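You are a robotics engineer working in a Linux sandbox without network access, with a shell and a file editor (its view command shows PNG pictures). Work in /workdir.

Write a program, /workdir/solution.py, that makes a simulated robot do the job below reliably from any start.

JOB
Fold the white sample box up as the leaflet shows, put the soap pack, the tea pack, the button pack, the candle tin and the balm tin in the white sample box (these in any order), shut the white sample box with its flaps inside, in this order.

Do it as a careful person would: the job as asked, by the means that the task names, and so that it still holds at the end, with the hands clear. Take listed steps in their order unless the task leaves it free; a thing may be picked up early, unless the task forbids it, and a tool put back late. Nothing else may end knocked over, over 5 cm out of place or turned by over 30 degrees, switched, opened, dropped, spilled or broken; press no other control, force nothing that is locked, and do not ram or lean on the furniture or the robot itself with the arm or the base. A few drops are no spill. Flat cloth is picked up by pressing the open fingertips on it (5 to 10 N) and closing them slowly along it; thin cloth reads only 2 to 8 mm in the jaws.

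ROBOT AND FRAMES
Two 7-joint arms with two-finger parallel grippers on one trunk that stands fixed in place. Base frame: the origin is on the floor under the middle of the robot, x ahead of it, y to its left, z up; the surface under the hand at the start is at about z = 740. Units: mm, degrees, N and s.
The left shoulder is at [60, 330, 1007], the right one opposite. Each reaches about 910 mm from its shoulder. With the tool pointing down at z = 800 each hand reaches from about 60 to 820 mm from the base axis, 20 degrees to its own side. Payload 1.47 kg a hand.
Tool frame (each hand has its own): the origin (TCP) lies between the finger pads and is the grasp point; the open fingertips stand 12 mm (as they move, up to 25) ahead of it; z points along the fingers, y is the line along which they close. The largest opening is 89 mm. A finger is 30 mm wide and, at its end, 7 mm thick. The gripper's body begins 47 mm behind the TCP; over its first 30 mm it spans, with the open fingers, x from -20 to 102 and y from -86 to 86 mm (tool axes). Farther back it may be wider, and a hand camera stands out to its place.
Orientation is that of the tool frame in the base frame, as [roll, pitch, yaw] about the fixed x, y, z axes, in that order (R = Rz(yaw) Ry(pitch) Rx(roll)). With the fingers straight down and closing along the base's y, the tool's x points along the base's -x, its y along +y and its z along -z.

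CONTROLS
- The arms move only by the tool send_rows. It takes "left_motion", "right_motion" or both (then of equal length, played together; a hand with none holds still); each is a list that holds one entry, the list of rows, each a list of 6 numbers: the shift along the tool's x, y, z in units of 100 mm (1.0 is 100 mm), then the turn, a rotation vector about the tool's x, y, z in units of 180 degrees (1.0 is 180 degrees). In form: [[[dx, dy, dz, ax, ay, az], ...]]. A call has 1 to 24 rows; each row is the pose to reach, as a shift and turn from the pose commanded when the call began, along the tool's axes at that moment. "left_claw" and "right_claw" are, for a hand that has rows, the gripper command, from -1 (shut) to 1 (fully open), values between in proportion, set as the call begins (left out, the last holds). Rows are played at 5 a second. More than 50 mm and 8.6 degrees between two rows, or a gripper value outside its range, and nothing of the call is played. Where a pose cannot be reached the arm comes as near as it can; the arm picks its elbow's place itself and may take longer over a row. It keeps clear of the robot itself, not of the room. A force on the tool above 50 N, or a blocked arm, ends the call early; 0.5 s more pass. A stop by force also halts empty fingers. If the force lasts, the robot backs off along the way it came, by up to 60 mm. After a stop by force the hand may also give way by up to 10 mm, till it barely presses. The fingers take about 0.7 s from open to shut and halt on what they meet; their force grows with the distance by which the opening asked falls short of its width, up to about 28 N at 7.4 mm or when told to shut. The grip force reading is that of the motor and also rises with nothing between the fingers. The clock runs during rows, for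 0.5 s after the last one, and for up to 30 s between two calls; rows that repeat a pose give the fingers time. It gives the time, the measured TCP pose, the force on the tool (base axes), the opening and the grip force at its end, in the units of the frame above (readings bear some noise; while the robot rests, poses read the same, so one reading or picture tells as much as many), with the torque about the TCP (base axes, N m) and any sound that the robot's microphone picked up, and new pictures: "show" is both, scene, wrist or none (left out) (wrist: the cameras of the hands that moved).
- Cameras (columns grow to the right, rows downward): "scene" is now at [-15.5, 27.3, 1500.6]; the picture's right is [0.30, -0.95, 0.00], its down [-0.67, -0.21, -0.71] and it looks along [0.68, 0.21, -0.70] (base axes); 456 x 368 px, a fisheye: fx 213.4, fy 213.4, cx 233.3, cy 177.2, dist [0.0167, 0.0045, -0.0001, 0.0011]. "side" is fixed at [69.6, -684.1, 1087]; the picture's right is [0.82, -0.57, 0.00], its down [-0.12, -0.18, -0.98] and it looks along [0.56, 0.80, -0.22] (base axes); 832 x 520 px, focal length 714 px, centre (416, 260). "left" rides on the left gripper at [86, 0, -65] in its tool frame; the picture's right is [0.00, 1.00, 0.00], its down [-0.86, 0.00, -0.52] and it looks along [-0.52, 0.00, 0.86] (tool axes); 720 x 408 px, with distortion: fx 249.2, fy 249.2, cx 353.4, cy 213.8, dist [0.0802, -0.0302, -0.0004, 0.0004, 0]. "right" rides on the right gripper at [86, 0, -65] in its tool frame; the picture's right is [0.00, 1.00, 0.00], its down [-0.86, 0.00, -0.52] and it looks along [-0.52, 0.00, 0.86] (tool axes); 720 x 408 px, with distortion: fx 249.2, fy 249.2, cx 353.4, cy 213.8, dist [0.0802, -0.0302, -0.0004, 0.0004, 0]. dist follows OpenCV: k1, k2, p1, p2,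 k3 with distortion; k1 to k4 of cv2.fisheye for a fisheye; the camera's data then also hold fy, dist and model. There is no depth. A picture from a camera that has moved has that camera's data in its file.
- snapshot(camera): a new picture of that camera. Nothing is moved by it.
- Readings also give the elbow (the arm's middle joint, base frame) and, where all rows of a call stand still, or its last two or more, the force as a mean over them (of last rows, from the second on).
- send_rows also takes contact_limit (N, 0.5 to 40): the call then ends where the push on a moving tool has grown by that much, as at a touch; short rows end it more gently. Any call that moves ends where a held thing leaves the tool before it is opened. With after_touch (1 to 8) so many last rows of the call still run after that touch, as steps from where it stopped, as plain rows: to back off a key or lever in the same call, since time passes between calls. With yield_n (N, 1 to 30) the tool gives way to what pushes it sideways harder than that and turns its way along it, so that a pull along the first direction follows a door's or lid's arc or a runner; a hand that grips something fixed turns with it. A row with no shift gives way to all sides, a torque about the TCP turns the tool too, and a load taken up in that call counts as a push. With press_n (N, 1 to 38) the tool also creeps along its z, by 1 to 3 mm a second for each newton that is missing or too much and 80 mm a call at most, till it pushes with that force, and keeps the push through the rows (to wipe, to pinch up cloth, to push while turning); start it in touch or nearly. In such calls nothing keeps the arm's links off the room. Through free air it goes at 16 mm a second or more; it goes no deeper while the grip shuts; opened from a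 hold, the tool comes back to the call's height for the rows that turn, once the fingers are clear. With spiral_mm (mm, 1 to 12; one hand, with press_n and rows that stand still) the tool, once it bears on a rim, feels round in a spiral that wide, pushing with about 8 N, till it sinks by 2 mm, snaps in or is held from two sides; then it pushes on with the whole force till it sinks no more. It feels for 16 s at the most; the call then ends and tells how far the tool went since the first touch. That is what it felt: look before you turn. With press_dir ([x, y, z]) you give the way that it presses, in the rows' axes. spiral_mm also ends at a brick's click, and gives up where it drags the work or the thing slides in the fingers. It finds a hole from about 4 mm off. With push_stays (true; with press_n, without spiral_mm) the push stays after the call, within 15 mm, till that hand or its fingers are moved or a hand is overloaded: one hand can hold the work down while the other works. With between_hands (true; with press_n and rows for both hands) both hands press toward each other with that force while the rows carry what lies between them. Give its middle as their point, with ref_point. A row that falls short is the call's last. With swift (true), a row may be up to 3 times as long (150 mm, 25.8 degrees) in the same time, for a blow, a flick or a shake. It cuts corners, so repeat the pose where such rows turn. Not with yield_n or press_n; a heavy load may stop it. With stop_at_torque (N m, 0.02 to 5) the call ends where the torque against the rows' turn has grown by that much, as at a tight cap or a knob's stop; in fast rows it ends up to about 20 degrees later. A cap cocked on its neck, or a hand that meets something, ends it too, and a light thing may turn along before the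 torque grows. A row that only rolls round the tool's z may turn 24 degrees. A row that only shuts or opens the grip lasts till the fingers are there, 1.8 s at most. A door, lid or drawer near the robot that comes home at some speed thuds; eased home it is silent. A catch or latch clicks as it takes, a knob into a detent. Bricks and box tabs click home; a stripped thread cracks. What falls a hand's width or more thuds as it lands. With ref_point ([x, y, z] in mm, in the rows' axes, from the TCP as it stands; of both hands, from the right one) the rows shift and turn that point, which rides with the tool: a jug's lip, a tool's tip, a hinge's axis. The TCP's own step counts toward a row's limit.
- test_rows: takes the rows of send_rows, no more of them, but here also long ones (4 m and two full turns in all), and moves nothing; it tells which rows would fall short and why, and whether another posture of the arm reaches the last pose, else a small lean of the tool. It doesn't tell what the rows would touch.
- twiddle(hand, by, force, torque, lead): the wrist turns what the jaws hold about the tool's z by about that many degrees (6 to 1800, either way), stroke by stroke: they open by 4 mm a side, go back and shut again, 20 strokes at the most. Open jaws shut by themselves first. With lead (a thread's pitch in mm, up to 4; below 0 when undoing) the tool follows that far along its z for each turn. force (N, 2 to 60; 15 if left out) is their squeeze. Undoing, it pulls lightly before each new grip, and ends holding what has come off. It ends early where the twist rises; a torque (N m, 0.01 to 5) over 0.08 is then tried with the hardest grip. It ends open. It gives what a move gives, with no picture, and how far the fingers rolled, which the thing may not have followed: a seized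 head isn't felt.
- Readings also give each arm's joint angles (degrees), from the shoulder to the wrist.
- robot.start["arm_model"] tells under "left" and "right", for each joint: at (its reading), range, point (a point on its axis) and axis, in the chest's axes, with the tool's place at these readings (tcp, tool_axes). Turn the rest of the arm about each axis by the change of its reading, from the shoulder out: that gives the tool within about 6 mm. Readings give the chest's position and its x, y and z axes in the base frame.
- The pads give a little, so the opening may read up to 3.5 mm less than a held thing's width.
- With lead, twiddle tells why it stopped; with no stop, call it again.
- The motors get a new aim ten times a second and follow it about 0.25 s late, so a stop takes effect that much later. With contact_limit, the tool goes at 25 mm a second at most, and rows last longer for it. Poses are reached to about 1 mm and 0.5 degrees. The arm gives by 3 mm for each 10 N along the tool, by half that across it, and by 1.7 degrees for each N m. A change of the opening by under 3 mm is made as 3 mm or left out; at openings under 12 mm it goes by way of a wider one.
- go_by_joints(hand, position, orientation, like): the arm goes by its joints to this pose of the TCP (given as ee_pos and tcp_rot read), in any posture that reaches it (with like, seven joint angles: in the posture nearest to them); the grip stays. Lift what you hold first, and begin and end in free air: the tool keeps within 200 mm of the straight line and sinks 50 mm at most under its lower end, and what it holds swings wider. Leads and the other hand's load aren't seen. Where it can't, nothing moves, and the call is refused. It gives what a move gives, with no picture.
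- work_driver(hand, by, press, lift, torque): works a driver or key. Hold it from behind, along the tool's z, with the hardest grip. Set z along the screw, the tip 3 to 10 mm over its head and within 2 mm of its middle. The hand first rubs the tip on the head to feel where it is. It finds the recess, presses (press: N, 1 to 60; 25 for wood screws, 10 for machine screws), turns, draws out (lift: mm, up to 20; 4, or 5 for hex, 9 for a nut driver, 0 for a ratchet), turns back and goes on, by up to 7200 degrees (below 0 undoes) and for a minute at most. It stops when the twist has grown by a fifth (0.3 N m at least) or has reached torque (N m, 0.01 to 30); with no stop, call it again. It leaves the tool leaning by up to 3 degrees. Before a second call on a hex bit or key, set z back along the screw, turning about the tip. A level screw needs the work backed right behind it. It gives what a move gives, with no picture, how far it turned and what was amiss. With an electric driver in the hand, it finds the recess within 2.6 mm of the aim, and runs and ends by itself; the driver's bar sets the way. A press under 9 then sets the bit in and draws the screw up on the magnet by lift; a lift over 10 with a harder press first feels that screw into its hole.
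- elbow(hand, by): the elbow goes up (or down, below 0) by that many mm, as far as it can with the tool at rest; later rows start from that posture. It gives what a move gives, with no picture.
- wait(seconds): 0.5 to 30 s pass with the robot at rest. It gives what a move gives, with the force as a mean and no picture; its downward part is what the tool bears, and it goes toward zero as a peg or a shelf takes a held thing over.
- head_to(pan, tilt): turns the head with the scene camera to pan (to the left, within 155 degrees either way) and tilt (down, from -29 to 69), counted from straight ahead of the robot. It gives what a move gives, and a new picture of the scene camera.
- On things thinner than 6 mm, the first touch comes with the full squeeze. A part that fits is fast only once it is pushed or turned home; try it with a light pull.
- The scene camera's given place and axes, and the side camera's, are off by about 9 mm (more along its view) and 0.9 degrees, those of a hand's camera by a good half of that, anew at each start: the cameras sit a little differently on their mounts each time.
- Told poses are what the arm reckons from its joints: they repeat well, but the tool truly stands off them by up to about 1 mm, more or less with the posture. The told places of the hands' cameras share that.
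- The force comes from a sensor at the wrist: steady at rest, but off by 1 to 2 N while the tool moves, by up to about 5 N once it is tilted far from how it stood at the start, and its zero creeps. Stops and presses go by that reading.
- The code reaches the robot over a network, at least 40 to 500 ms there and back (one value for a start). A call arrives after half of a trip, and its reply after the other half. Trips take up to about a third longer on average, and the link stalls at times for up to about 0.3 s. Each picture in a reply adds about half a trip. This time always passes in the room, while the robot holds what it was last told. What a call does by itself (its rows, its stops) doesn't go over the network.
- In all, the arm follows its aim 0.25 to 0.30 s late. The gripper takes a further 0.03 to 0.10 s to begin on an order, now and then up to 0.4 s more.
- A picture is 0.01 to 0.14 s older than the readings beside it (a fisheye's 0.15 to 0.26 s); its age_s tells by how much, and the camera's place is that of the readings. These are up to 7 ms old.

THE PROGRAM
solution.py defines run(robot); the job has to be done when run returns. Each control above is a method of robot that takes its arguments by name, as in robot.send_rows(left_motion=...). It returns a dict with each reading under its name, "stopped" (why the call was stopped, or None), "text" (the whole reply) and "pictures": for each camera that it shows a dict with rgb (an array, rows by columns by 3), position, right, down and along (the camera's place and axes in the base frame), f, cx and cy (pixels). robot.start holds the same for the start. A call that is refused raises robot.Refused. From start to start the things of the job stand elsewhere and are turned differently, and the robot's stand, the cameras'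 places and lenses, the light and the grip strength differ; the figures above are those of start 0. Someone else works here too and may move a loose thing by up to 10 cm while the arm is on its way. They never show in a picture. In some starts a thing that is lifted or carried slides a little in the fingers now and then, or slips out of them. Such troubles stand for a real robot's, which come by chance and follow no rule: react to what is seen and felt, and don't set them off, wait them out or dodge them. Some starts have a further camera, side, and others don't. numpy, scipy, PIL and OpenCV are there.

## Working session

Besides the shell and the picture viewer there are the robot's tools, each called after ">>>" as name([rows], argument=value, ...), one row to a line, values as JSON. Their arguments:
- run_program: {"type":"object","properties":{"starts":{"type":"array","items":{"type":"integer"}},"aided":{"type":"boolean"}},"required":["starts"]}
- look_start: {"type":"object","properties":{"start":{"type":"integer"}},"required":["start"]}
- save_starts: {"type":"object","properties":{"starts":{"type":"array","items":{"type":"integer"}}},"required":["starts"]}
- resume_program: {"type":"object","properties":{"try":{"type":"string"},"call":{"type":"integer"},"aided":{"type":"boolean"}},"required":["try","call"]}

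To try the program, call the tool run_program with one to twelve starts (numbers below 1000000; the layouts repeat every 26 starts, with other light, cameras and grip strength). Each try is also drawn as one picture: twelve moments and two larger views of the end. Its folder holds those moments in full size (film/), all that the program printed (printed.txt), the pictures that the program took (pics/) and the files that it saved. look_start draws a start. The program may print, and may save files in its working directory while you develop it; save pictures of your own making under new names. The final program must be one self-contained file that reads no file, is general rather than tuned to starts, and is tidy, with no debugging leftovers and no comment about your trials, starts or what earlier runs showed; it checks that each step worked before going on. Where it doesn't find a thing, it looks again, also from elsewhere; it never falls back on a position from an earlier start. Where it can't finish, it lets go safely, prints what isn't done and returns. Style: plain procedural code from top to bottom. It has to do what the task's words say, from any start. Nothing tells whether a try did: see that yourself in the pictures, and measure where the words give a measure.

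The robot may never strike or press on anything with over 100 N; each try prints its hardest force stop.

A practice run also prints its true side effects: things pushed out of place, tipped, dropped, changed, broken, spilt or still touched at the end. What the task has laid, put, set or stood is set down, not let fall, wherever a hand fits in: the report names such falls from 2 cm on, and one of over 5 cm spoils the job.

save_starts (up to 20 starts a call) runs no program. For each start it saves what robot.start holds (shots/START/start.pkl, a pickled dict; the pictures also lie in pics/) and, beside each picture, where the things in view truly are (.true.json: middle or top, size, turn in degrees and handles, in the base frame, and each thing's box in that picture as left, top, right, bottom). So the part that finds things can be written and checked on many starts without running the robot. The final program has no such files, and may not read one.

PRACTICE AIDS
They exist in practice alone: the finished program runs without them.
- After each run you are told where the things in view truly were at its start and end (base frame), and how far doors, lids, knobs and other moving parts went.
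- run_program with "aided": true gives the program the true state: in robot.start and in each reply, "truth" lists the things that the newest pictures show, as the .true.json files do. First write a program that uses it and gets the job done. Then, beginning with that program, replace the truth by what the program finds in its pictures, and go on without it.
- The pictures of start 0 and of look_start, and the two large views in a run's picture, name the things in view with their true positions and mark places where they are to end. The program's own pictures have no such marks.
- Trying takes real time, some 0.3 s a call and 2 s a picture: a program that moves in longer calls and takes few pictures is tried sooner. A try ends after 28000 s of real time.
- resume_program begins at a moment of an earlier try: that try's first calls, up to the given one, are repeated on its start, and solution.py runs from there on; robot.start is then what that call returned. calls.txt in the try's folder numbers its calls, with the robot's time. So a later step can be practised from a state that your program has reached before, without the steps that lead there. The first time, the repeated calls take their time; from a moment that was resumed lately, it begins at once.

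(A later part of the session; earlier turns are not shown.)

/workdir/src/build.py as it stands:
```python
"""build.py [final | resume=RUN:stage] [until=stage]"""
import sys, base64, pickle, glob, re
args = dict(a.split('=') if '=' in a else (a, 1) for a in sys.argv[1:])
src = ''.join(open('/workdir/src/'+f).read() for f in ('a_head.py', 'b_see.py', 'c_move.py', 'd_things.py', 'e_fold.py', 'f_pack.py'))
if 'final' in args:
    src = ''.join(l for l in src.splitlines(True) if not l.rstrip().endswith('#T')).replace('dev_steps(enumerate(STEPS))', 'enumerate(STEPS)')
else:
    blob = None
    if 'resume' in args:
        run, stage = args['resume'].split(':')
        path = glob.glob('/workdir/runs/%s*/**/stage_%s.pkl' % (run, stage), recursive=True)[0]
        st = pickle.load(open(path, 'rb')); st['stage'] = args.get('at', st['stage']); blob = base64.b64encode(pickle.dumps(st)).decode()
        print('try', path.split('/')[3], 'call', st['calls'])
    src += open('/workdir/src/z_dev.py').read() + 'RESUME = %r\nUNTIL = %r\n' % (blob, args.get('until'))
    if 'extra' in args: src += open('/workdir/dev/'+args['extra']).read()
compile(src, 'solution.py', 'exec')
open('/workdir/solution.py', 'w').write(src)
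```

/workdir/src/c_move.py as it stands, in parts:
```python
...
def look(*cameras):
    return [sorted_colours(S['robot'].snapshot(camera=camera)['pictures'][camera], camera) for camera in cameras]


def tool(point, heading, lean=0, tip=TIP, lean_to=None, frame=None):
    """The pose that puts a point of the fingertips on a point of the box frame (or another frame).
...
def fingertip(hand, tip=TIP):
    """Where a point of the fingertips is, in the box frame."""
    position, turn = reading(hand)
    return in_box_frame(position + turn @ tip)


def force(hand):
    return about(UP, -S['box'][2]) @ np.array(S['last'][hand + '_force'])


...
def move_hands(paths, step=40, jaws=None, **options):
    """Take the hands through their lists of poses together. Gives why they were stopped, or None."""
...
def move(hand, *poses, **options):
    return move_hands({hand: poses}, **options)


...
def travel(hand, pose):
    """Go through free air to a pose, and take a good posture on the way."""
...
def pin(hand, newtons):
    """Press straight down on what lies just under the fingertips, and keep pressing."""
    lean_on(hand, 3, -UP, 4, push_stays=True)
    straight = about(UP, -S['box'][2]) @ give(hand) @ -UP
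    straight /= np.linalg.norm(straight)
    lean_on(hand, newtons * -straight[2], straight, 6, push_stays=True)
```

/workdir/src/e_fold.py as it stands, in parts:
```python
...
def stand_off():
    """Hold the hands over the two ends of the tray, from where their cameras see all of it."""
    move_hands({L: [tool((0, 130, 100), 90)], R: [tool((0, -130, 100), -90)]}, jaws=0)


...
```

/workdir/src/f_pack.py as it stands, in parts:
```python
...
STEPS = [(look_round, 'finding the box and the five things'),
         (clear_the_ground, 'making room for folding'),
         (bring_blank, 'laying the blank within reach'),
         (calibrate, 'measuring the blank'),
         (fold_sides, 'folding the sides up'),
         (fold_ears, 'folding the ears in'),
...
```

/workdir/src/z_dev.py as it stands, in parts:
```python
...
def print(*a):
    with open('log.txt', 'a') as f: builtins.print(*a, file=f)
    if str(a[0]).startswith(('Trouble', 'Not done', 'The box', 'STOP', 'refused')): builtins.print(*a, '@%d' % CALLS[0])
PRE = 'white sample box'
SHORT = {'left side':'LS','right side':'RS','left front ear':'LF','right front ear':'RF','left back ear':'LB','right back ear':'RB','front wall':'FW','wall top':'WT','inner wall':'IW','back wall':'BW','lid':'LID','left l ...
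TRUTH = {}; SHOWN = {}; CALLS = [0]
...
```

>>> run_program(starts=[0,12,20,24], aided=true)

```text
start 0: the program ran to its end; ended at 1022 s after 553 calls; force stops 0; side effects: none; picture: runs/052_start0/film.png
truly, at the start (base frame, mm): white sample box middle [523.0, 194.0, 741.0], turned 32.0 degrees; soap pack middle [717.0, -232.0, 749.0], turned 29.0 degrees; white sample box inside top [522.0, 196.0, 743.0], turned 32.0 degrees; tea pack middle [599.0, -151.0, 749.0], turned 70.0 degrees; button pack middle [734.0, -95.0, 748.0], turned -170.0 degrees; candle tin middle [638.0, -11.0, 749.0], turned -125.0 degrees; balm tin middle [478.0, -43.0, 749.0], turned -56.0 degrees; white sample box back wall middle [468.0, 282.0, 741.0], turned to -0.0 degrees (shut 90.0, open 0.0); white sample box left side middle [427.0, 134.0, 741.0], turned to -0.0 degrees (shut 90.0, open 0.0); white sample box left back ear middle [373.0, 222.0, 741.0], turned to 0.0 degrees (shut 90.0, open 0.0); white sample box right side middle [619.0, 254.0, 741.0], turned to -0.0 degrees (shut 90.0, open 0.0); white sample box lid middle [416.0, 365.0, 741.0], turned to 0.0 degrees (shut 90.0, open 0.0); white sample box right back ear middle [564.0, 341.0, 741.0], turned to 0.0 degrees (shut 90.0, open 0.0); white sample box front wall middle [577.0, 107.0, 741.0], turned to -0.0 degrees (shut 90.0, open 0.0); white sample box left lid wing middle [328.0, 314.0, 741.0], turned to 0.0 degrees (shut 90.0, open 0.0); white sample box left front ear middle [481.0, 47.0, 741.0], turned to -0.0 degrees (shut 90.0, open 0.0)
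truly, at the end (base frame, mm): white sample box middle [461.0, -130.0, 741.0], turned 1.0 degrees; soap pack middle [406.0, -153.0, 752.0], turned -90.0 degrees; white sample box inside top [461.0, -129.0, 743.0], turned 1.0 degrees; tea pack middle [514.0, -151.0, 752.0], turned -89.0 degrees; button pack middle [458.0, -153.0, 751.0], turned -180.0 degrees; candle tin middle [426.0, -95.0, 752.0], turned -153.0 degrees; balm tin middle [492.0, -93.0, 752.0], turned -100.0 degrees; white sample box wall top middle [462.0, -204.0, 795.0], turned to 89.0 degrees (shut 90.0, open 0.0); white sample box right front ear middle [519.0, -203.0, 768.0], turned to 89.6 degrees (shut 90.0, open 0.0); white sample box lid flap middle [462.0, -195.0, 774.0], turned to 87.9 degrees (shut 90.0, open 0.0); white sample box front wall middle [462.0, -207.0, 768.0], turned to 89.5 degrees (shut 90.0, open 0.0); white sample box inner wall middle [462.0, -200.0, 768.0], turned to 90.3 degrees (shut 90.0, open 0.0); white sample box lid middle [461.0, -123.0, 795.0], turned to 91.7 degrees (shut 90.0, open 0.0); white sample box left front ear middle [405.0, -204.0, 768.0], turned to 89.6 degrees (shut 90.0, open 0.0); white sample box right lid wing middle [543.0, -126.0, 775.0], turned to 89.2 degrees (shut 90.0, open 0.0); white sample box right side middle [548.0, -129.0, 768.0], turned to 89.5 degrees (shut 90.0, open 0.0)
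truly, parts that move: white sample box back wall turns from 90 (shut) to 0 (open) degrees: -0 at the start, -0.2 to 90.5 on the way, 87.6 at the end; white sample box left side turns from 90 (shut) to 0 (open) degrees: -0 at the start, -0 to 149.5 on the way, 89.6 at the end; white sample box left back ear turns from 90 (shut) to 0 (open) degrees: 0 at the start, -39.2 to 152.4 on the way, 90 at the end; white sample box right side turns from 90 (shut) to 0 (open) degrees: -0 at the start, -0 to 142.7 on the way, 89.5 at the end; white sample box lid turns from 90 (shut) to 0 (open) degrees: 0 at the start, -0.3 to 92.2 on the way, 91.7 at the end; white sample box right back ear turns from 90 (shut) to 0 (open) degrees: 0 at the start, -17.9 to 151.3 on the way, 90 at the end; white sample box front wall turns from 90 (shut) to 0 (open) degrees: -0 at the start, -0 to 90.6 on the way, 89.5 at the end; white sample box left lid wing turns from 90 (shut) to 0 (open) degrees: 0 at the start, 0 to 150.5 on the way, 89.2 at the end
Trouble: an ear would not fold in @212
STOP @463 stopped in row 9 (right hand): the held thing left the tool; the commanded pose is now the measured one @463
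The box is folded, packed and shut. @553

start 12: the program ran to its end; ended at 1391 s after 604 calls; force stops 0; side effects: sample box lid is still touched; picture: runs/052_start12/film.png
truly, at the start (base frame, mm): white sample box middle [534.0, 253.0, 741.0], turned 178.0 degrees; soap pack middle [481.0, -228.0, 749.0], turned -32.0 degrees; white sample box inside top [534.0, 252.0, 743.0], turned 178.0 degrees; tea pack middle [437.0, -138.0, 749.0], turned -43.0 degrees; button pack middle [608.0, -148.0, 748.0], turned -73.0 degrees; candle tin middle [691.0, -184.0, 749.0], turned 137.0 degrees; balm tin middle [751.0, -89.0, 749.0], turned -25.0 degrees; white sample box right back ear middle [417.0, 156.0, 741.0], turned to 0.0 degrees (shut 90.0, open 0.0); white sample box right side middle [421.0, 258.0, 741.0], turned to -0.0 degrees (shut 90.0, open 0.0); white sample box back wall middle [530.0, 150.0, 741.0], turned to -0.0 degrees (shut 90.0, open 0.0); white sample box right lid wing middle [423.0, 53.0, 741.0], turned to 0.0 degrees (shut 90.0, open 0.0); white sample box lid middle [526.0, 52.0, 741.0], turned to 0.0 degrees (shut 90.0, open 0.0); white sample box right front ear middle [426.0, 361.0, 741.0], turned to -0.0 degrees (shut 90.0, open 0.0); white sample box left back ear middle [643.0, 146.0, 741.0], turned to 0.0 degrees (shut 90.0, open 0.0); white sample box front wall middle [539.0, 357.0, 741.0], turned to -0.0 degrees (shut 90.0, open 0.0); white sample box left side middle [647.0, 249.0, 741.0], turned to -0.0 degrees (shut 90.0, open 0.0)
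truly, at the end (base frame, mm): white sample box middle [461.0, -185.0, 741.0], turned -2.0 degrees; soap pack middle [403.0, -207.0, 752.0], turned -93.0 degrees; white sample box inside top [461.0, -184.0, 743.0], turned -2.0 degrees; tea pack middle [513.0, -211.0, 752.0], turned -92.0 degrees; button pack middle [453.0, -207.0, 751.0], turned 178.0 degrees; candle tin middle [429.0, -149.0, 752.0], turned 132.0 degrees; balm tin middle [494.0, -149.0, 752.0], turned -46.0 degrees; white sample box lid middle [462.0, -143.0, 846.0], turned to 56.0 degrees (shut 90.0, open 0.0); white sample box lid flap middle [460.0, -203.0, 918.0], turned to -6.9 degrees (shut 90.0, open 0.0); white sample box right lid wing middle [544.0, -163.0, 835.0], turned to 90.1 degrees (shut 90.0, open 0.0); white sample box left lid wing middle [379.0, -158.0, 835.0], turned to 88.7 degrees (shut 90.0, open 0.0); white sample box back wall middle [463.0, -102.0, 767.0], turned to 75.6 degrees (shut 90.0, open 0.0); white sample box right back ear middle [521.0, -113.0, 768.0], turned to 88.6 degrees (shut 90.0, open 0.0); white sample box left back ear middle [406.0, -110.0, 768.0], turned to 88.6 degrees (shut 90.0, open 0.0); white sample box wall top middle [459.0, -259.0, 795.0], turned to 88.8 degrees (shut 90.0, open 0.0); white sample box right side middle [548.0, -188.0, 768.0], turned to 89.3 degrees (shut 90.0, open 0.0)
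truly, parts that move: white sample box right back ear turns from 90 (shut) to 0 (open) degrees: 0 at the start, -22.4 to 150.2 on the way, 88.6 at the end; white sample box right side turns from 90 (shut) to 0 (open) degrees: -0 at the start, -0 to 144.3 on the way, 89.3 at the end; white sample box back wall turns from 90 (shut) to 0 (open) degrees: -0 at the start, -0.2 to 90.5 on the way, 75.6 at the end; white sample box right lid wing turns from 90 (shut) to 0 (open) degrees: 0 at the start, 0 to 151 on the way, 90.1 at the end; white sample box lid turns from 90 (shut) to 0 (open) degrees: 0 at the start, -0.4 to 88.5 on the way, 56 at the end; white sample box right front ear turns from 90 (shut) to 0 (open) degrees: -0 at the start, -22.4 to 150.9 on the way, 89.6 at the end; white sample box left back ear turns from 90 (shut) to 0 (open) degrees: 0 at the start, -32.9 to 151.3 on the way, 88.6 at the end; white sample box front wall turns from 90 (shut) to 0 (open) degrees: -0 at the start, -0.1 to 90.6 on the way, 89.5 at the end
STOP @37 stopped in row 2 (right hand): the held thing left the tool; the commanded pose is now the measured one @37
Trouble: an ear would not fold in @249
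STOP @344 stopped in row 3 (right hand): the held thing left the tool; the commanded pose is now the measured one @344
Trouble: the lid is stuck @571
Trouble: the left hand cannot get where it has to @600
Not done: shutting the box @604

start 20: the program ran to its end; ended at 946 s after 539 calls; force stops 0; side effects: none; picture: runs/052_start20/film.png
truly, at the start (base frame, mm): white sample box middle [644.0, 177.0, 741.0], turned 21.0 degrees; soap pack middle [541.0, -59.0, 749.0], turned -9.0 degrees; white sample box inside top [643.0, 178.0, 743.0], turned 21.0 degrees; tea pack middle [739.0, -214.0, 749.0], turned 103.0 degrees; button pack middle [777.0, -21.0, 748.0], turned 60.0 degrees; candle tin middle [733.0, -104.0, 749.0], turned 44.0 degrees; balm tin middle [639.0, -105.0, 749.0], turned -160.0 degrees; white sample box left side middle [538.0, 136.0, 741.0], turned to -0.0 degrees (shut 90.0, open 0.0); white sample box left back ear middle [501.0, 232.0, 741.0], turned to 0.0 degrees (shut 90.0, open 0.0); white sample box left front ear middle [575.0, 40.0, 741.0], turned to -0.0 degrees (shut 90.0, open 0.0); white sample box left lid wing middle [475.0, 331.0, 741.0], turned to 0.0 degrees (shut 90.0, open 0.0); white sample box back wall middle [607.0, 273.0, 741.0], turned to -0.0 degrees (shut 90.0, open 0.0); white sample box front wall middle [681.0, 80.0, 741.0], turned to -0.0 degrees (shut 90.0, open 0.0); white sample box wall top middle [692.0, 53.0, 741.0], turned to -0.0 degrees (shut 90.0, open 0.0); white sample box lid middle [571.0, 365.0, 741.0], turned to 0.0 degrees (shut 90.0, open 0.0); white sample box inner wall middle [702.0, 25.0, 741.0], turned to -0.0 degrees (shut 90.0, open 0.0)
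truly, at the end (base frame, mm): white sample box middle [460.0, -130.0, 741.0], turned 0.0 degrees; soap pack middle [405.0, -156.0, 752.0], turned -89.0 degrees; white sample box inside top [460.0, -129.0, 743.0], turned 0.0 degrees; tea pack middle [514.0, -152.0, 752.0], turned 91.0 degrees; button pack middle [460.0, -152.0, 751.0], turned 1.0 degrees; candle tin middle [426.0, -95.0, 752.0], turned 28.0 degrees; balm tin middle [492.0, -92.0, 752.0], turned -176.0 degrees; white sample box wall top middle [461.0, -204.0, 795.0], turned to 88.7 degrees (shut 90.0, open 0.0); white sample box right front ear middle [518.0, -203.0, 768.0], turned to 89.6 degrees (shut 90.0, open 0.0); white sample box lid flap middle [461.0, -196.0, 776.0], turned to 88.3 degrees (shut 90.0, open 0.0); white sample box front wall middle [461.0, -207.0, 768.0], turned to 89.5 degrees (shut 90.0, open 0.0); white sample box inner wall middle [461.0, -200.0, 769.0], turned to 90.5 degrees (shut 90.0, open 0.0); white sample box lid middle [460.0, -123.0, 796.0], turned to 91.2 degrees (shut 90.0, open 0.0); white sample box left front ear middle [403.0, -204.0, 768.0], turned to 89.6 degrees (shut 90.0, open 0.0); white sample box right lid wing middle [543.0, -126.0, 776.0], turned to 88.2 degrees (shut 90.0, open 0.0); white sample box right side middle [547.0, -130.0, 768.0], turned to 89.5 degrees (shut 90.0, open 0.0)
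truly, parts that move: white sample box left side turns from 90 (shut) to 0 (open) degrees: -0 at the start, -0 to 146.7 on the way, 89.1 at the end; white sample box left back ear turns from 90 (shut) to 0 (open) degrees: 0 at the start, -27.9 to 150.2 on the way, 90 at the end; white sample box left front ear turns from 90 (shut) to 0 (open) degrees: -0 at the start, -27.9 to 151.4 on the way, 89.6 at the end; white sample box left lid wing turns from 90 (shut) to 0 (open) degrees: 0 at the start, 0 to 147.5 on the way, 88 at the end; white sample box back wall turns from 90 (shut) to 0 (open) degrees: -0 at the start, -0.2 to 90.5 on the way, 87.5 at the end; white sample box front wall turns from 90 (shut) to 0 (open) degrees: -0 at the start, -0 to 90.5 on the way, 89.5 at the end; white sample box wall top turns from 90 (shut) to 0 (open) degrees: -0 at the start, -0 to 97.3 on the way, 88.7 at the end; white sample box lid turns from 90 (shut) to 0 (open) degrees: 0 at the start, -0.4 to 91.9 on the way, 91.2 at the end
Trouble: an ear would not fold in @205
The box is folded, packed and shut. @539

start 24: the program ran to its end; ended at 1274 s after 632 calls; force stops 0; side effects: none; picture: runs/052_start24/film.png
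truly, at the start (base frame, mm): white sample box middle [506.0, 137.0, 741.0], turned 87.0 degrees; soap pack middle [679.0, -45.0, 749.0], turned 53.0 degrees; white sample box inside top [504.0, 138.0, 743.0], turned 87.0 degrees; tea pack middle [696.0, -135.0, 749.0], turned 176.0 degrees; button pack middle [558.0, -48.0, 748.0], turned 172.0 degrees; candle tin middle [718.0, -206.0, 749.0], turned 18.0 degrees; balm tin middle [768.0, 165.0, 749.0], turned -88.0 degrees; white sample box back wall middle [403.0, 143.0, 741.0], turned to -0.0 degrees (shut 90.0, open 0.0); white sample box right back ear middle [410.0, 256.0, 741.0], turned to 0.0 degrees (shut 90.0, open 0.0); white sample box right side middle [512.0, 250.0, 741.0], turned to -0.0 degrees (shut 90.0, open 0.0); white sample box lid middle [305.0, 149.0, 741.0], turned to -0.0 degrees (shut 90.0, open 0.0); white sample box right lid wing middle [307.0, 251.0, 741.0], turned to 0.0 degrees (shut 90.0, open 0.0); white sample box left back ear middle [397.0, 30.0, 741.0], turned to 0.0 degrees (shut 90.0, open 0.0); white sample box left side middle [500.0, 24.0, 741.0], turned to -0.0 degrees (shut 90.0, open 0.0); white sample box left lid wing middle [296.0, 47.0, 741.0], turned to 0.0 degrees (shut 90.0, open 0.0); white sample box front wall middle [609.0, 132.0, 741.0], turned to -0.0 degrees (shut 90.0, open 0.0)
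truly, at the end (base frame, mm): white sample box middle [436.0, -236.0, 741.0], turned -15.0 degrees; soap pack middle [377.0, -243.0, 752.0], turned -106.0 degrees; white sample box inside top [437.0, -235.0, 743.0], turned -15.0 degrees; tea pack middle [483.0, -272.0, 752.0], turned 74.0 degrees; button pack middle [425.0, -259.0, 751.0], turned 164.0 degrees; candle tin middle [413.0, -190.0, 752.0], turned -6.0 degrees; balm tin middle [478.0, -207.0, 752.0], turned -114.0 degrees; white sample box lid flap middle [454.0, -173.0, 942.0], turned to -5.9 degrees (shut 90.0, open 0.0); white sample box right lid wing middle [534.0, -192.0, 850.0], turned to 88.1 degrees (shut 90.0, open 0.0); white sample box lid middle [460.0, -150.0, 852.0], turned to 54.2 degrees (shut 90.0, open 0.0); white sample box wall top middle [417.0, -307.0, 795.0], turned to 88.8 degrees (shut 90.0, open 0.0); white sample box right side middle [520.0, -260.0, 768.0], turned to 89.1 degrees (shut 90.0, open 0.0); white sample box right front ear middle [472.0, -323.0, 768.0], turned to 89.6 degrees (shut 90.0, open 0.0); white sample box left lid wing middle [375.0, -148.0, 850.0], turned to 87.8 degrees (shut 90.0, open 0.0); white sample box inner wall middle [418.0, -304.0, 769.0], turned to 90.4 degrees (shut 90.0, open 0.0); white sample box front wall middle [416.0, -311.0, 768.0], turned to 89.5 degrees (shut 90.0, open 0.0)
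truly, parts that move: white sample box back wall turns from 90 (shut) to 0 (open) degrees: -0 at the start, -0.3 to 90.5 on the way, 52.7 at the end; white sample box right back ear turns from 90 (shut) to 0 (open) degrees: 0 at the start, -27 to 153.3 on the way, 89.9 at the end; white sample box right side turns from 90 (shut) to 0 (open) degrees: -0 at the start, -0 to 146 on the way, 89.1 at the end; white sample box lid turns from 90 (shut) to 0 (open) degrees: -0 at the start, -0.5 to 88.5 on the way, 54.2 at the end; white sample box right lid wing turns from 90 (shut) to 0 (open) degrees: 0 at the start, 0 to 148.5 on the way, 88.1 at the end; white sample box left back ear turns from 90 (shut) to 0 (open) degrees: 0 at the start, -27.9 to 152.4 on the way, 89.5 at the end; white sample box left side turns from 90 (shut) to 0 (open) degrees: -0 at the start, -0 to 146.8 on the way, 89.1 at the end; white sample box left lid wing turns from 90 (shut) to 0 (open) degrees: 0 at the start, 0 to 147.7 on the way, 87.8 at the end
STOP @75 stopped in row 15 (right hand): the held thing left the tool; the commanded pose is now the measured one @75
Trouble: an ear would not fold in @262
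STOP @344 stopped in row 3 (right hand): the held thing left the tool; the commanded pose is now the measured one @344
STOP @347 stopped in row 3 (right hand): the held thing left the tool; the commanded pose is now the measured one @347
STOP @352 stopped in row 1 (right hand): the held thing left the tool; the commanded pose is now the measured one @352
Trouble: the lid is stuck @575
Trouble: the lid would not stay shut @628
Not done: shutting the box @632
```

```bash
cd /workdir/runs; cut -c1-175 052_start0/log.txt | sed -n '1,/== fold_front/p'
```

```text
== look_round @0 t=0 cpu 1
box [520.8 197.1  32. ] 0.97 err [-2.2  3.1 -0. ]  @16
soap p [ 714.5 -230.8  208.6] 1.00 err [-2.5  1.2 -0.4] @17
tea pa [ 598.5 -148.7   71.8] 1.00 err [-0.5  2.3  1.8] @17
button [736.7 -94.1   7.5] 1.00 err [ 2.7  0.9 -2.5] @17
candle [639.4 -11.   10.1] 1.00 err [ 1.4 -0.  -0. ] @17
balm t [476.3 -46.9   5.2] 1.00 err [-1.7 -3.9  0. ] @17
table 739.7 232.0 -564.0
== clear_the_ground @17 t=23 cpu 4
balm t [478.7 -40.9  -3.8] 0.63 err [0.7 2.1 0. ] right 35 0 45 @21
held 44.8
  set down -0.16 [-0.1 -0.   0.1]
candle [638.6  -8.7  32.6] 0.71 err [ 0.6  2.3 -0. ] right 25 0 45 @33
held 44.8
  set down 0.54 [-0.2 -0.2 -0.1]
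soap p [ 717.6 -229.7   28.6] 0.75 err [ 0.6  2.3 -0.4] right 29 0 40 @45
held 40.0
  set down 0.47 [-0.2  0.1  0.8]
tea pa [ 599.9 -149.    68.2] 0.77 err [ 0.9  2.  -1.8] right 72 0 44 @57
held 43.5
  set down 1.04 [-0.2  0.2  0.7]
button [734.8 -92.2 189.1] 0.92 err [ 0.8  2.8 -0.9] right 8 15 36 @69
held 35.6
  set down -0.26 [-0.1 -0.1  0.5]
soap p [ 568.9 -395.1  192. ] 1.00 err [-0.1  4.9 -0. ] @80
tea pa [ 501.6 -301.9   53.1] 1.00 err [ 2.6  0.1 -0.9] @80
button [ 472.4 -394.9  159.3] 1.00 err [ 2.4  5.1 -0.7] @80
candle [ 598.6 -296.1    2.5] 1.00 err [-0.4  3.9 -0. ] @83
balm t [ 687.9 -396.4   -9.9] 1.00 err [-2.1  3.6  0. ] @83
== bring_blank @83 t=127 cpu 8
box [422.4 170.7  -0. ] 1.00 err [ 5.4 -2.3 -0. ]  @92
box [472.8  29.6   0.1] 1.00 err [ 5.8 -2.4  0.1]  @99
== calibrate @99 t=158 cpu 9
box [468.1  31.6  -0.2] 1.00 err [ 1.1 -0.4 -0.2]  @116
mounts [ 4.7  1.3  2.8 -0.2 -0.2  0.2] [ 2.1 -2.5 -7.2 -0.2 -0.3 -0.3]
== fold_sides @116 t=187 cpu 12
box [469.2  30.8  -0.1] 1.00 err [ 2.2 -1.2 -0.1]  @122
  lifted r [124.9  -1.3  43.4] F[ 5. -0.  3.] l [-59.5  -1.    3.2] F[-1. -0. 33.] 
  over r [67.4  1.3 28.1] F[ 4. -1.  9.] l [-59.5  -1.    3.1] F[-1.  1. 33.] RS=141 RF=-12 RB=-12
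box [464.6  33.   -0.6] 0.99 err [1.6 0.  0.4] RS=84 RF=-6 RB=-6 @137
  seen ('side', 1) [     0.  -5917. -15825.]
  lifted l [-134.     0.1   41.8] F[-7.  1.  3.] r [58.7  0.6  3.2] F[ 4. -1. 30.] 
  over l [-67.3   0.5  25.3] F[-10.   3.  10.] r [58.8  0.6  3.2] F[ 4. -1. 30.] LS=147 LF=-28 LB=-28
box [459.9  31.4  -1.5] 0.94 err [ 0.9 -0.6 -0.5] LS=88 LF=-19 LB=-19 @152
  seen ('side', -1) [     0.  -4562. -14072.]
== fold_ears @152 t=268 cpu 13
  ear l [ 74.7 115.5  17.2] F[ 0.  1. -0.] r [-50.1 -35.2   2.5] F[-1. -0. 20.] 
box [457.7  31.4  -0.8] 0.81 err [ 0.7 -1.6 -0.8] RB=18 @166
  seen ('ear', 1, 1) [ -427.     0. -1256. -2826.]
  ear l [55.9 44.9 19.8] F[-1.  0. -0.] r [-49.6 -36.1   2.6] F[ 0. -1. 20.] 
box [456.4  30.8  -0.8] 0.90 err [ 0.4 -1.2 -0.8] RB=89 @179
  seen ('ear', 1, 1) [    0.  -318. -2046. -3200.]
  ear l [-78.3 116.7  16.3] F[-1.  1.  0.] r [ 51.5 -34.9   2.5] F[ 0.  0. 20.] 
box [455.5  29.8  -1.3] 0.84 err [ 0.5 -1.2 -0.3] LB=9 @190
  seen ('ear', -1, 1) [ -602.     0.  -743. -2767.]
  ear l [-77.5 116.   20.2] F[-1.  1. -0.] r [ 52.3 -35.8   2.6] F[ 1. -2. 21.] 
box [456.9  29.   -2.5] 0.81 err [-0.1 -1.  -0.5]  @201
  seen ('ear', -1, 1) [ -508.     0.  -853. -2789.]
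  ear l [-77.5 116.3  23.5] F[-1.  1. -0.] r [ 51.2 -35.8   2.6] F[ 1. -1. 20.] 
box [458.1  27.7  -3.2] 0.79 err [ 0.1 -1.3 -0.2]  @212
  seen ('ear', -1, 1) [ -530.     0.  -946. -2889.]
Trouble: an ear would not fold in
box [458.4  27.8  -3. ] 1.00 err [ 0.4 -1.2 -0. ]  @222
  ear l [-55.4  45.   16. ] F[ 0.  0. -0.] r [ 50.6 -34.6   2.6] F[-0. -2. 21.] 
box [457.5  27.1  -3.7] 0.84 err [ 0.5 -0.9 -0.7] LB=89 @238
  seen ('ear', -1, 1) [    0.  -655. -2516. -3698.]
  ear r [-56.2 -44.3  16.2] F[ 1. -0.  0.] l [50.5 35.4  2.9] F[-1.  0. 21.] 
box [456.4  28.   -3.7] 0.87 err [ 0.4 -1.  -0.7] LF=90 @251
  seen ('ear', -1, -1) [    0.  -490. -2015. -3305.]
  ear r [ 56.6 -45.3  15.9] F[-0. -1.  0.] l [-50.3  34.8   2.9] F[-1.  2. 22.] 
box [455.9  28.   -3.7] 0.84 err [ 0.9 -1.  -0.7] RF=88 @264
  seen ('ear', 1, -1) [    0.  -617. -2197. -3589.]
== square_sides @264 t=492 cpu 17
box [456.9  28.   -3.7] 0.91 err [ 0.9 -1.  -0.7]  @270
== fold_front @270 t=503 cpu 17
```

```bash
cd /workdir/runs; for s in 12 24; do echo "--- $s"; cut -c1-175 052_start$s/log.txt | sed -n '/== fold_front/,/== pack/p;/== shut/,$p' | grep -v "^  seen"; done
```

```text
--- 12
== fold_front @318 t=730 cpu 21
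  scoop r [   0.9 -193.6   12.2] F[ -1. -15.   3.] l [-0.6 32.1  7.3] F[-2.  3. 30.] 
  up r [  0.1 -90.4  89. ] F[-1. -2.  1.] l [-0.5 32.4  7.3] F[-2.  3. 30.] FW=73 WT=12 IW=25
  bent r [  0.7 -47.2  60.7] F[-3. -4. 10.] l [-0.5 32.4  7.3] F[-1.  3. 30.] LF=91 RF=93 FW=91 WT=58 IW=27
  roll 54 r [  0.3 -55.5  48.5] F[ 1. -1.  2.] 
  roll 51 r [  0.1 -54.6  40.7] F[-1. -1.  3.] WT=71 IW=29
  roll 46 r [  0.3 -55.6  32.9] F[-0.  0.  3.] WT=85
  roll 40 r [  0.3 -59.   26.3] F[-0.  1.  3.] LS=90 RF=91 FW=89 WT=97 IW=34
STOP @344 stopped in row 3 (right hand): the held thing left the tool; the commanded pose is now the measured one
  roll 29 r [  0.5 -62.   22.1] F[1. 2. 2.] RF=90 IW=51
  roll 21 r [  0.4 -65.9  21.4] F[-1.  3.  3.] IW=63
  drawn 19.6 r [  1.4 -72.2  24.2] F[-0. -1.  1.] RS=90 WT=89 IW=74
  drawn 18.0 r [  1.2 -72.1  27.4] F[-0. -0.  0.] WT=83 IW=83
  drawn 15.9 r [ -0.9 -73.5  30.8] F[ 0. -0. -0.] WT=78 IW=91
  drawn 15.2 r [ -0.1 -73.6  35.3] F[ 0. -0. -0.] WT=76 IW=94 LID=1
  pinched 9.2 r [ -0.7 -73.2  10.4] F[-0. -0.  0.] RS=88 WT=72 IW=108
  >> heard: click, click @366
  top r [ -0.7 -73.2  57.2] F[-0. -1.  0.] 
  pressed 2 r [  0.1 -72.1  55.6] F[-1.  0. 29.] WT=89 IW=90 LID=-0
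box [434.7  13.1  -6.3] 0.96 err [-0.3 -0.9 -0.3]  @373
== tray_to_the_right @373 t=839 cpu 22
box [ 469.4 -125.6   -0.1] 0.99 err [-0.6 -1.6 -0.1]  @382
== fold_lid_flaps @382 t=856 cpu 23
  lifted l [-121.7  215.8   37.2] F[-9.  1.  5.] r [ 53.5 214.9   2.9] F[ 1.  0. 31.] 
gap 125 @392
gap 124 @393
  over l [-66.8 214.5  20. ] F[-0. -1.  3.] r [ 53.5 214.9   2.9] F[ 1.  0. 31.] LW=149
gap 124 @396
box [ 465.7 -127.8    0.2] 0.98 err [-0.3 -0.8  0.2] LW=89 @399
  lifted r [115.9 212.4  39. ] F[ 5. -1.  3.] l [-53.8 213.4   2.9] F[-2.  5. 34.] 
  over r [ 67.3 215.4  20.2] F[ 1. -0.  3.] l [-53.8 213.3   2.9] F[-2.  4. 34.] RW=149
miss @412 left 4.3 0.3 [ 111.  -30.  -85.  144.  -26.   34. -135.] []
box [ 460.7 -128.4   -0.4] 0.96 err [-0.3 -0.4 -0.4] RW=90 @414
  lifted l [  0.2 312.7  36.4] F[-0.  5.  3.] r [ -0.4 153.5   6.8] F[-2. -1. 33.] 
  over l [  0.2 261.   25.5] F[1. 1. 2.] r [ -0.3 153.5   6.8] F[-3. -1. 33.] FL=140
box [ 458.9 -135.7    0.3] 0.84 err [-1.1 -4.7  0.3] FL=83 @432
== raise_back @432 t=998 cpu 24
gap 122 @439
  lifted 2.8 l [  0.  168.6 179.8] F[ 2.  1. -1.] r [  0.7 -21.6   7.9] F[ 0. -1.  9.] 
gap 122 @441
back 16
  upright l [  0.   78.6 167.6] F[-0.  1. -0.] r [  0.9 -21.6   7.8] F[-1. -2. 11.] 
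box [ 459.  -133.6    0.3] 0.88 err [-1.   0.4 -0.7]  @455
back 36
== pack @455 t=1068 cpu 24
== shut @563 t=1268 cpu 28
Trouble: the lid is stuck
box [ 465.  -151.1   -0.4] 0.99 err [ 0.  -0.1 -0.4] FL=-3 @581
  lid 77 l [-0.2 19.  74.7] F[0. 3. 4.] r [  0.2 -79.4  54.5] F[-0. -2.  7.] BW=90 LID=75 FL=-46
  down l [ 0.9 16.3 57.1] F[-2.  1.  7.] RB=90 LID=88
lost [ 464.2 -149.5   -1.3] 0.56
box [ 464.3 -145.6 -180.9] 0.63 err [  -0.7    7.4 -179.9] BW=77 LID=56 FL=-7 @598
miss @600 left 66.1 108.7 [  94.   87. -105.   78.   90.  105.  175.] ['left hand out of reach, approached as far as the arm can: row 1 (row 1: joint 7 at its end (1 is at the
Trouble: the left hand cannot get where it has to
miss @604 left 71.2 0.0 [  93.   86. -105.   78.   89.  106.  176.] ['left hand out of reach, approached as far as the arm can: row 1 (row 1: joint 7 at its end (1 is at the s
Not done: shutting the box
--- 24
== fold_front @320 t=620 cpu 23
  scoop r [   0.4 -182.9   14.7] F[ 0. -5.  0.] l [-0.2 31.6  7.4] F[-1.  3. 28.] 
  up r [  0.8 -92.4  88.9] F[ 1. -2.  0.] l [-0.2 31.6  7.4] F[-1.  3. 29.] FW=83 WT=7 IW=6
  bent r [  2.3 -48.2  60. ] F[ 0. -1.  5.] l [-0.1 31.6  7.4] F[-1.  3. 28.] LS=88 LF=90 FW=90 WT=73 IW=11
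  roll 54 r [  0.4 -55.5  49.7] F[ 0. -0.  2.] LF=91 RF=92 IW=8
  roll 50 r [  0.4 -54.5  41. ] F[ 0. -1.  3.] WT=88 IW=10
  roll 46 r [  0.6 -56.4  34.5] F[-1. -0.  4.] LS=90 LF=90 RF=90 WT=97 IW=14
STOP @344 stopped in row 3 (right hand): the held thing left the tool; the commanded pose is now the measured one
  roll 39 r [  1.1 -58.3  28.3] F[-1.  0.  4.] IW=31
STOP @347 stopped in row 3 (right hand): the held thing left the tool; the commanded pose is now the measured one
  roll 30 r [  1.6 -61.8  23.1] F[1. 2. 3.] IW=48
  roll 21 r [  1.1 -66.2  21.6] F[1. 3. 1.] FW=89 WT=94 IW=67
STOP @352 stopped in row 1 (right hand): the held thing left the tool; the commanded pose is now the measured one
  drawn 20.1 r [  0.5 -72.   23.7] F[ 1. -1.  1.] WT=91 IW=71
  drawn 18.2 r [  0.2 -72.7  26.9] F[ 1. -2.  1.] WT=84 IW=82 BW=2
  drawn 16.5 r [  0.1 -72.5  30.2] F[ 1. -0. -1.] WT=79 IW=88 BW=3
  drawn 14.9 r [  0.4 -72.5  35.5] F[ 1. -0. -1.] WT=75 IW=96 BW=5
  pinched 9.2 r [ -0.3 -73.8  10.2] F[1. 0. 3.] LS=89 WT=72 IW=108 BW=-0
  >> heard: click, click @369
  top r [  0.5 -73.5  57.2] F[ 0. -0.  0.] 
  pressed 2 r [  0.7 -71.8  55.7] F[ 0.  0. 28.] FW=90 WT=89 IW=90
box [453.7  17.4  -5.2] 0.66 err [0.7 0.4 0.8] RS=89 @376
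== tray_to_the_right @376 t=709 cpu 24
box [ 469.1 -125.8   -0.3] 0.98 err [ 0.1 -0.8 -0.3]  @385
== fold_lid_flaps @385 t=724 cpu 24
  lifted l [-123.5  215.8   36.1] F[-9.  2.  5.] r [ 54.5 215.2   3.4] F[ 3.  0. 30.] 
  over l [-67.4 214.6  20.9] F[-1.  1.  3.] r [ 54.6 215.2   3.4] F[ 3.  0. 30.] LW=148
box [ 465.4 -127.4   -0.4] 0.99 err [ 0.4 -0.4 -0.4] LW=88 @402
  lifted r [118.4 213.4  38.9] F[ 7. -1.  4.] l [-54.1 212.7   2.6] F[-2.  4. 33.] 
gap 125 @411
  over r [ 67.9 215.5  20.7] F[ 1. -1.  4.] l [-54.  212.6   2.6] F[-2.  4. 32.] RW=148
gap 125 @414
box [ 459.8 -128.1   -0.5] 0.98 err [-0.2 -1.1 -0.5] RW=88 @417
  lifted l [ -0.1 312.2  36.8] F[-1.  6.  3.] r [  0.2 154.1   7.3] F[-1. -1. 31.] 
  over l [ -0.2 261.1  24.6] F[-1.  3.  1.] r [  0.2 154.    7.3] F[-1. -1. 31.] FL=141
box [ 461.4 -131.4    0.6] 0.96 err [ 2.4 -1.4  0.6] FL=84 @435
== raise_back @435 t=849 cpu 25
gap 121 @442
  lifted 3.3 l [  0.6 167.5 180.2] F[-1.  0. -2.] r [  1.6 -20.1   7.9] F[ 2.  1. 10.] 
gap 121 @444
back 16
  upright l [ -0.2  77.8 167.2] F[ 0.  1. -0.] r [  1.2 -20.7   7.8] F[ 1. -0.  9.] 
box [ 461.5 -130.5    0.1] 0.88 err [1.5 0.5 0.1]  @458
back 36
== pack @458 t=910 cpu 25
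== shut @567 t=1077 cpu 30
Trouble: the lid is stuck
box [ 464.9 -142.    -1. ] 0.99 err [ 0.9  0.  -0. ] FL=-3 @585
  lid 77 l [-0.5 19.  74.4] F[0. 4. 5.] r [  0.6 -79.4  54.6] F[ 0. -2.  8.] BW=90 LID=75 FL=-47
  down l [-0.4 15.6 57.1] F[-1.  2.  7.] LID=88
lost [ 465.6 -144.    -2.6] 0.39
box [ 455.3 -132.   -91.1] 0.83 err [ -9.7  10.  -90.1] BW=77 LID=53 FL=-7 @609
  down l [-1.7 14.7 56.2] F[-1.  1.  2.] LB=93 RB=93 BW=61 LID=60
lost [ 468.4 -142.6  -99. ] 0.27
box [ 429.8 -224.4 -105.4] 0.82 err [ -6.2  11.6 -90.4] LB=90 RB=90 BW=53 LID=54 @628
Trouble: the lid would not stay shut
Not done: shutting the box
```

```bash
cd /workdir/runs; for s in 12 20 24; do echo "--- $s"; cut -c1-175 052_start$s/log.txt | sed -n '/== fold_ears/,/== square/p' | grep -v "^  seen"; done; sed -n '152,162p' 052_start0/calls.txt | cut -c1-400; grep -h "  ear" 04[1-3]*/printed.txt
```

```text
--- 12
== fold_ears @189 t=422 cpu 17
  ear l [ 72.8 114.   17.8] F[ 0.  0. -0.] r [-50.7 -34.7   2.6] F[-1. -2. 22.] 
box [446.2  23.1  -3.5] 0.97 err [ 0.2 -0.9 -0.5] RB=24 @203
  ear l [56.4 45.8 20.8] F[-1.  1.  0.] r [-50.7 -34.9   2.7] F[ 0. -0. 20.] 
box [444.8  21.9  -3.5] 0.99 err [-0.2 -1.1 -0.5] RB=89 @216
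  ear l [-79.7 116.3  15.5] F[-1.  1.  0.] r [ 52.1 -35.9   2.8] F[ 0. -1. 21.] 
box [445.5  20.6  -4.4] 0.92 err [-0.5 -1.4 -0.4] LB=9 @227
  ear l [-79.5 116.4  20.2] F[-1.  1.  0.] r [ 51.4 -36.2   2.5] F[ 1. -1. 20.] 
box [445.6  20.3  -4.8] 0.93 err [-0.4 -0.7  0.2]  @238
  ear l [-78.2 115.5  24.6] F[-1.  0. -0.] r [ 51.4 -35.4   2.6] F[ 1. -1. 21.] 
box [444.7  19.5  -5.3] 0.92 err [-0.3 -0.5 -0.3] LB=10 @249
Trouble: an ear would not fold in
box [444.6  19.   -5.2] 0.86 err [-0.4 -1.  -0.2]  @259
  ear l [-76.7 114.2  15.7] F[-1.  1.  1.] r [ 50.9 -34.9   2.7] F[ 0. -1. 20.] 
box [444.1  18.9  -5.8] 0.96 err [ 0.1 -1.1  0.2] LB=19 @273
  ear l [-56.2  45.8  20. ] F[0. 1. 0.] r [ 50.2 -34.5   2.7] F[-1. -1. 20.] 
box [442.9  18.3  -5.9] 0.98 err [-0.1 -0.7  0.1] LB=89 @286
  ear r [-56.  -44.6  16.9] F[ 0. -1.  0.] l [50.6 34.9  2.5] F[-1.  1. 20.] 
box [441.1  19.2  -5.9] 0.98 err [ 0.1 -0.8  0.1] LF=89 @299
  ear r [ 56.7 -45.   15.6] F[-1. -1. -0.] l [-49.2  34.8   2.6] F[-0.  2. 20.] 
box [439.7  19.5  -5.9] 0.99 err [-0.3 -0.5  0.1] RF=88 @312
== square_sides @312 t=717 cpu 21
--- 20
== fold_ears @156 t=264 cpu 13
  ear l [56.3 45.1 15.8] F[-0.  1. -0.] r [-49.4 -35.3   2.4] F[-1. -1. 21.] 
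box [466.1  22.6   1.2] 0.98 err [ 0.1 -0.4  0.2] RB=89 @172
  ear l [-82.1 116.4  16.8] F[-1.  1.  0.] r [ 51.8 -36.1   2.6] F[ 0. -2. 21.] 
box [466.3  22.1   0.2] 0.92 err [ 0.3 -0.9  0.2] LB=6 @183
  ear l [-79.7 116.4  20.1] F[-3.  1.  1.] r [ 52.1 -35.4   2.4] F[ 1. -1. 20.] 
box [466.8  21.   -0.8] 0.92 err [-0.2 -1.   0.2]  @194
  ear l [-79.3 115.8  23.7] F[-3.  2.  0.] r [ 52.5 -35.9   2.4] F[ 1. -1. 20.] 
box [467.6  20.1  -1.6] 0.92 err [-0.4 -0.9  0.4] LB=7 @205
Trouble: an ear would not fold in
box [466.9  20.1  -1.7] 1.00 err [-1.1 -0.9  0.3]  @215
  ear l [-75.7 115.6  16.1] F[-0.  1.  0.] r [ 51.9 -34.9   2.4] F[ 1. -2. 20.] 
box [467.8  20.4  -2.5] 0.94 err [-0.2 -0.6  0.5] LB=14 @229
  ear l [-55.6  45.3  20.5] F[0. 0. 1.] r [ 50.1 -34.8   2.5] F[-0. -1. 20.] 
box [466.6  19.7  -2.7] 0.99 err [-0.4 -0.3  0.3] LB=88 @242
  ear r [-56.1 -45.5  16.6] F[ 0. -1.  0.] l [50.9 34.3  2.8] F[-1.  1. 21.] 
box [465.4  20.3  -2.7] 0.98 err [-0.6 -0.7  0.3] LF=88 @255
  ear r [ 55.8 -44.9  15.9] F[-1. -1.  0.] l [-49.9  34.8   2.7] F[-0.  1. 21.] 
box [464.5  20.7  -2.7] 0.99 err [ 0.5 -0.3  0.3] RF=88 @268
== square_sides @268 t=475 cpu 16
--- 24
== fold_ears @213 t=391 cpu 20
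  ear l [56.2 45.  15.8] F[-1.  1.  0.] r [-49.  -34.8   2.7] F[-1. -1. 20.] 
box [459.6  22.   -2. ] 0.99 err [ 0.6 -1.   0. ] RB=90 @229
  ear l [-80.2 116.4  16.5] F[-1.  1. -0.] r [ 51.9 -35.1   2.8] F[ 1. -1. 19.] 
box [459.5  21.7  -2.9] 0.93 err [ 0.5 -0.3  0.1] LB=9 @240
  ear l [-79.9 116.3  20.4] F[-1.  1.  0.] r [ 52.  -36.2   2.8] F[ 1. -1. 20.] 
box [460.3  20.8  -3.6] 0.93 err [ 0.3 -1.2  0.4]  @251
  ear l [-79.8 115.8  23.5] F[-1.  1.  0.] r [ 52.  -35.    2.7] F[ 0. -1. 21.] 
box [460.5  20.2  -4.2] 0.93 err [ 0.5 -0.8 -0.2] LB=11 @262
Trouble: an ear would not fold in
box [460.3  19.4  -4.3] 1.00 err [ 0.3 -1.6 -0.3]  @272
  ear l [-55.8  45.7  16.8] F[1. 1. 0.] r [ 50.8 -35.    2.8] F[ 0. -1. 19.] 
box [459.5  19.8  -4.7] 0.99 err [ 0.5 -1.2  0.3] LB=90 @288
  ear r [-55.5 -45.1  16.2] F[ 0. -1.  0.] l [50.4 35.   2.4] F[-1.  2. 21.] 
box [458.   20.5  -4.7] 0.99 err [ 1.  -0.5  0.3] LF=89 @301
  ear r [ 56.3 -45.4  15.6] F[-0. -1.  0.] l [-49.1  34.5   2.7] F[ 0.  1. 19.] 
box [456.5  21.   -4.8] 0.99 err [ 0.5 -1.   0.2] RF=89 @314
== square_sides @314 t=609 cpu 23
152 268.1 s snapshot
153 271.9 s send_rows
154 273.3 s send_rows
155 278.9 s go_by_joints
156 280.4 s send_rows
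157 282.9 s send_rows
158 284.4 s send_rows
159 286.3 s send_rows
160 288.8 s send_rows
161 292.8 s send_rows
162 294.1 s send_rows
  ear l [-55.5  45.1  15. ] F[1. 0. 1.] r [ 51.2 -35.6   2.3] F[ 1. -1. 19.] 
  ear l [57.  44.6 16.2] F[-0.  0.  1.] r [-50.1 -34.2   2.4] F[-2. -2. 22.] 
  ear r [ 57.1 -45.6  16.1] F[-1. -1. -0.] l [-50.   34.3   2.7] F[-0.  1. 21.] 
  ear r [-56.5 -45.7  15.8] F[-0. -1. -0.] l [50.4 34.8  2.8] F[-2.  1. 22.] 
  ear l [55.3 45.7  9.2] F[-1.  0.  1.] r [-50.7 -34.9   2.6] F[-3. -3. 23.] 
  ear l [-61.7  53.3   6.2] F[-7. 13.  2.] r [ 57.4 -42.7   3. ] F[  6. -10.  20.] 
  ear r [-59.  -52.2   6.2] F[ -8. -11.   3.] l [55.5 41.7  3.6] F[ 6.  8. 18.] 
  ear r [ 56.  -45.4   9.4] F[-1. -1.  0.] l [-49.9  35.    3. ] F[-0.  1. 21.] 
  ear l [ 73.8 113.5  18.3] F[1. 0. 0.] r [-49.6 -35.2   2.5] F[-2. -2. 22.] 
  ear l [56.5 44.5 19.4] F[-0.  0.  1.] r [-49.5 -34.9   2.6] F[-2. -1. 21.] 
  ear l [-76.  115.3  15.8] F[-0.  1.  1.] r [ 52.  -35.8   2.5] F[-1. -1. 20.] 
  ear l [-73.6 115.8  19.3] F[-0.  0.  0.] r [ 51.  -35.2   2.4] F[-2. -2. 22.] 
  ear l [-55.1  44.4  24.3] F[1. 1. 1.] r [ 50.9 -35.7   2.5] F[-2. -1. 21.] 
  ear r [-55.4 -45.5  16.4] F[-0. -1.  0.] l [49.7 35.4  2.7] F[-2.  1. 21.] 
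  ear r [ 55.9 -45.4  16.2] F[-1. -1.  0.] l [-49.7  34.8   3. ] F[-0.  2. 20.] 
```

```bash
cd /workdir/dev; cat > x_ear.py <<'E'
def fine(*keys):
    return ' '.join('%s=%.1f' % (v, TRUTH[PRE+' '+k]['now']) for k, v in SHORT.items() if v in keys and PRE+' '+k in TRUTH)
def fold_ears():
    move(R, tool((120, -100, 130), -45), tool((60, -200, 130), -90))
    travel(L, tool((0, 150, 140), 90))
    sx, sy = -1, 1
    worker, holder = L, R
    def sweeping(angle, height=16):
        cos, sin = np.cos(np.radians(angle)), np.sin(np.radians(angle))
        return tool((sx * (88.5 - 40 * sin + 15.5 * cos), sy * (73.2 + 40 * cos + 15.5 * sin), height), 90 * sy)
    def holding(height):
        return tool((-50 * sx, -35 * sy, height), -90 * sy)
    stand_off()
    move_hands({holder: [holding(80), holding(7)], worker: [sweeping(-50, 80), sweeping(-50, 62)]}, step=30)
    pin(holder, 20)
    for label, hs in (('h16', lambda a: 16), ('h8', lambda a: 8), ('rise', lambda a: 8 + max(0, a + 10) * 0.35), ('h35', lambda a: 35)):
        print(label)
        move(worker, sweeping(-50, hs(-50)), step=15)
        move(worker, *[sweeping(a, hs(a)) for a in (-35, -20, -10)], step=6)
        for a in (0, 10, 17, 24, 31, 38, 45):
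            move(worker, sweeping(a, hs(a)), step=4)
            look(L, R)
            print('  ', a, fingertip(L), force(L), fine('LS', 'LB', 'BW', 'LID', 'LW'))
            if np.linalg.norm(force(L)) > 7: break
        move(worker, *[sweeping(b, hs(a)) for b in np.linspace(a, -50, 6)], step=10)
STEPS[5] = (fold_ears, 'x')
E
cd ../src; python3 build.py resume=052_start20:fold_ears until=fold_ears extra=x_ear.py
```

```text
try 052_start20 call 156
```

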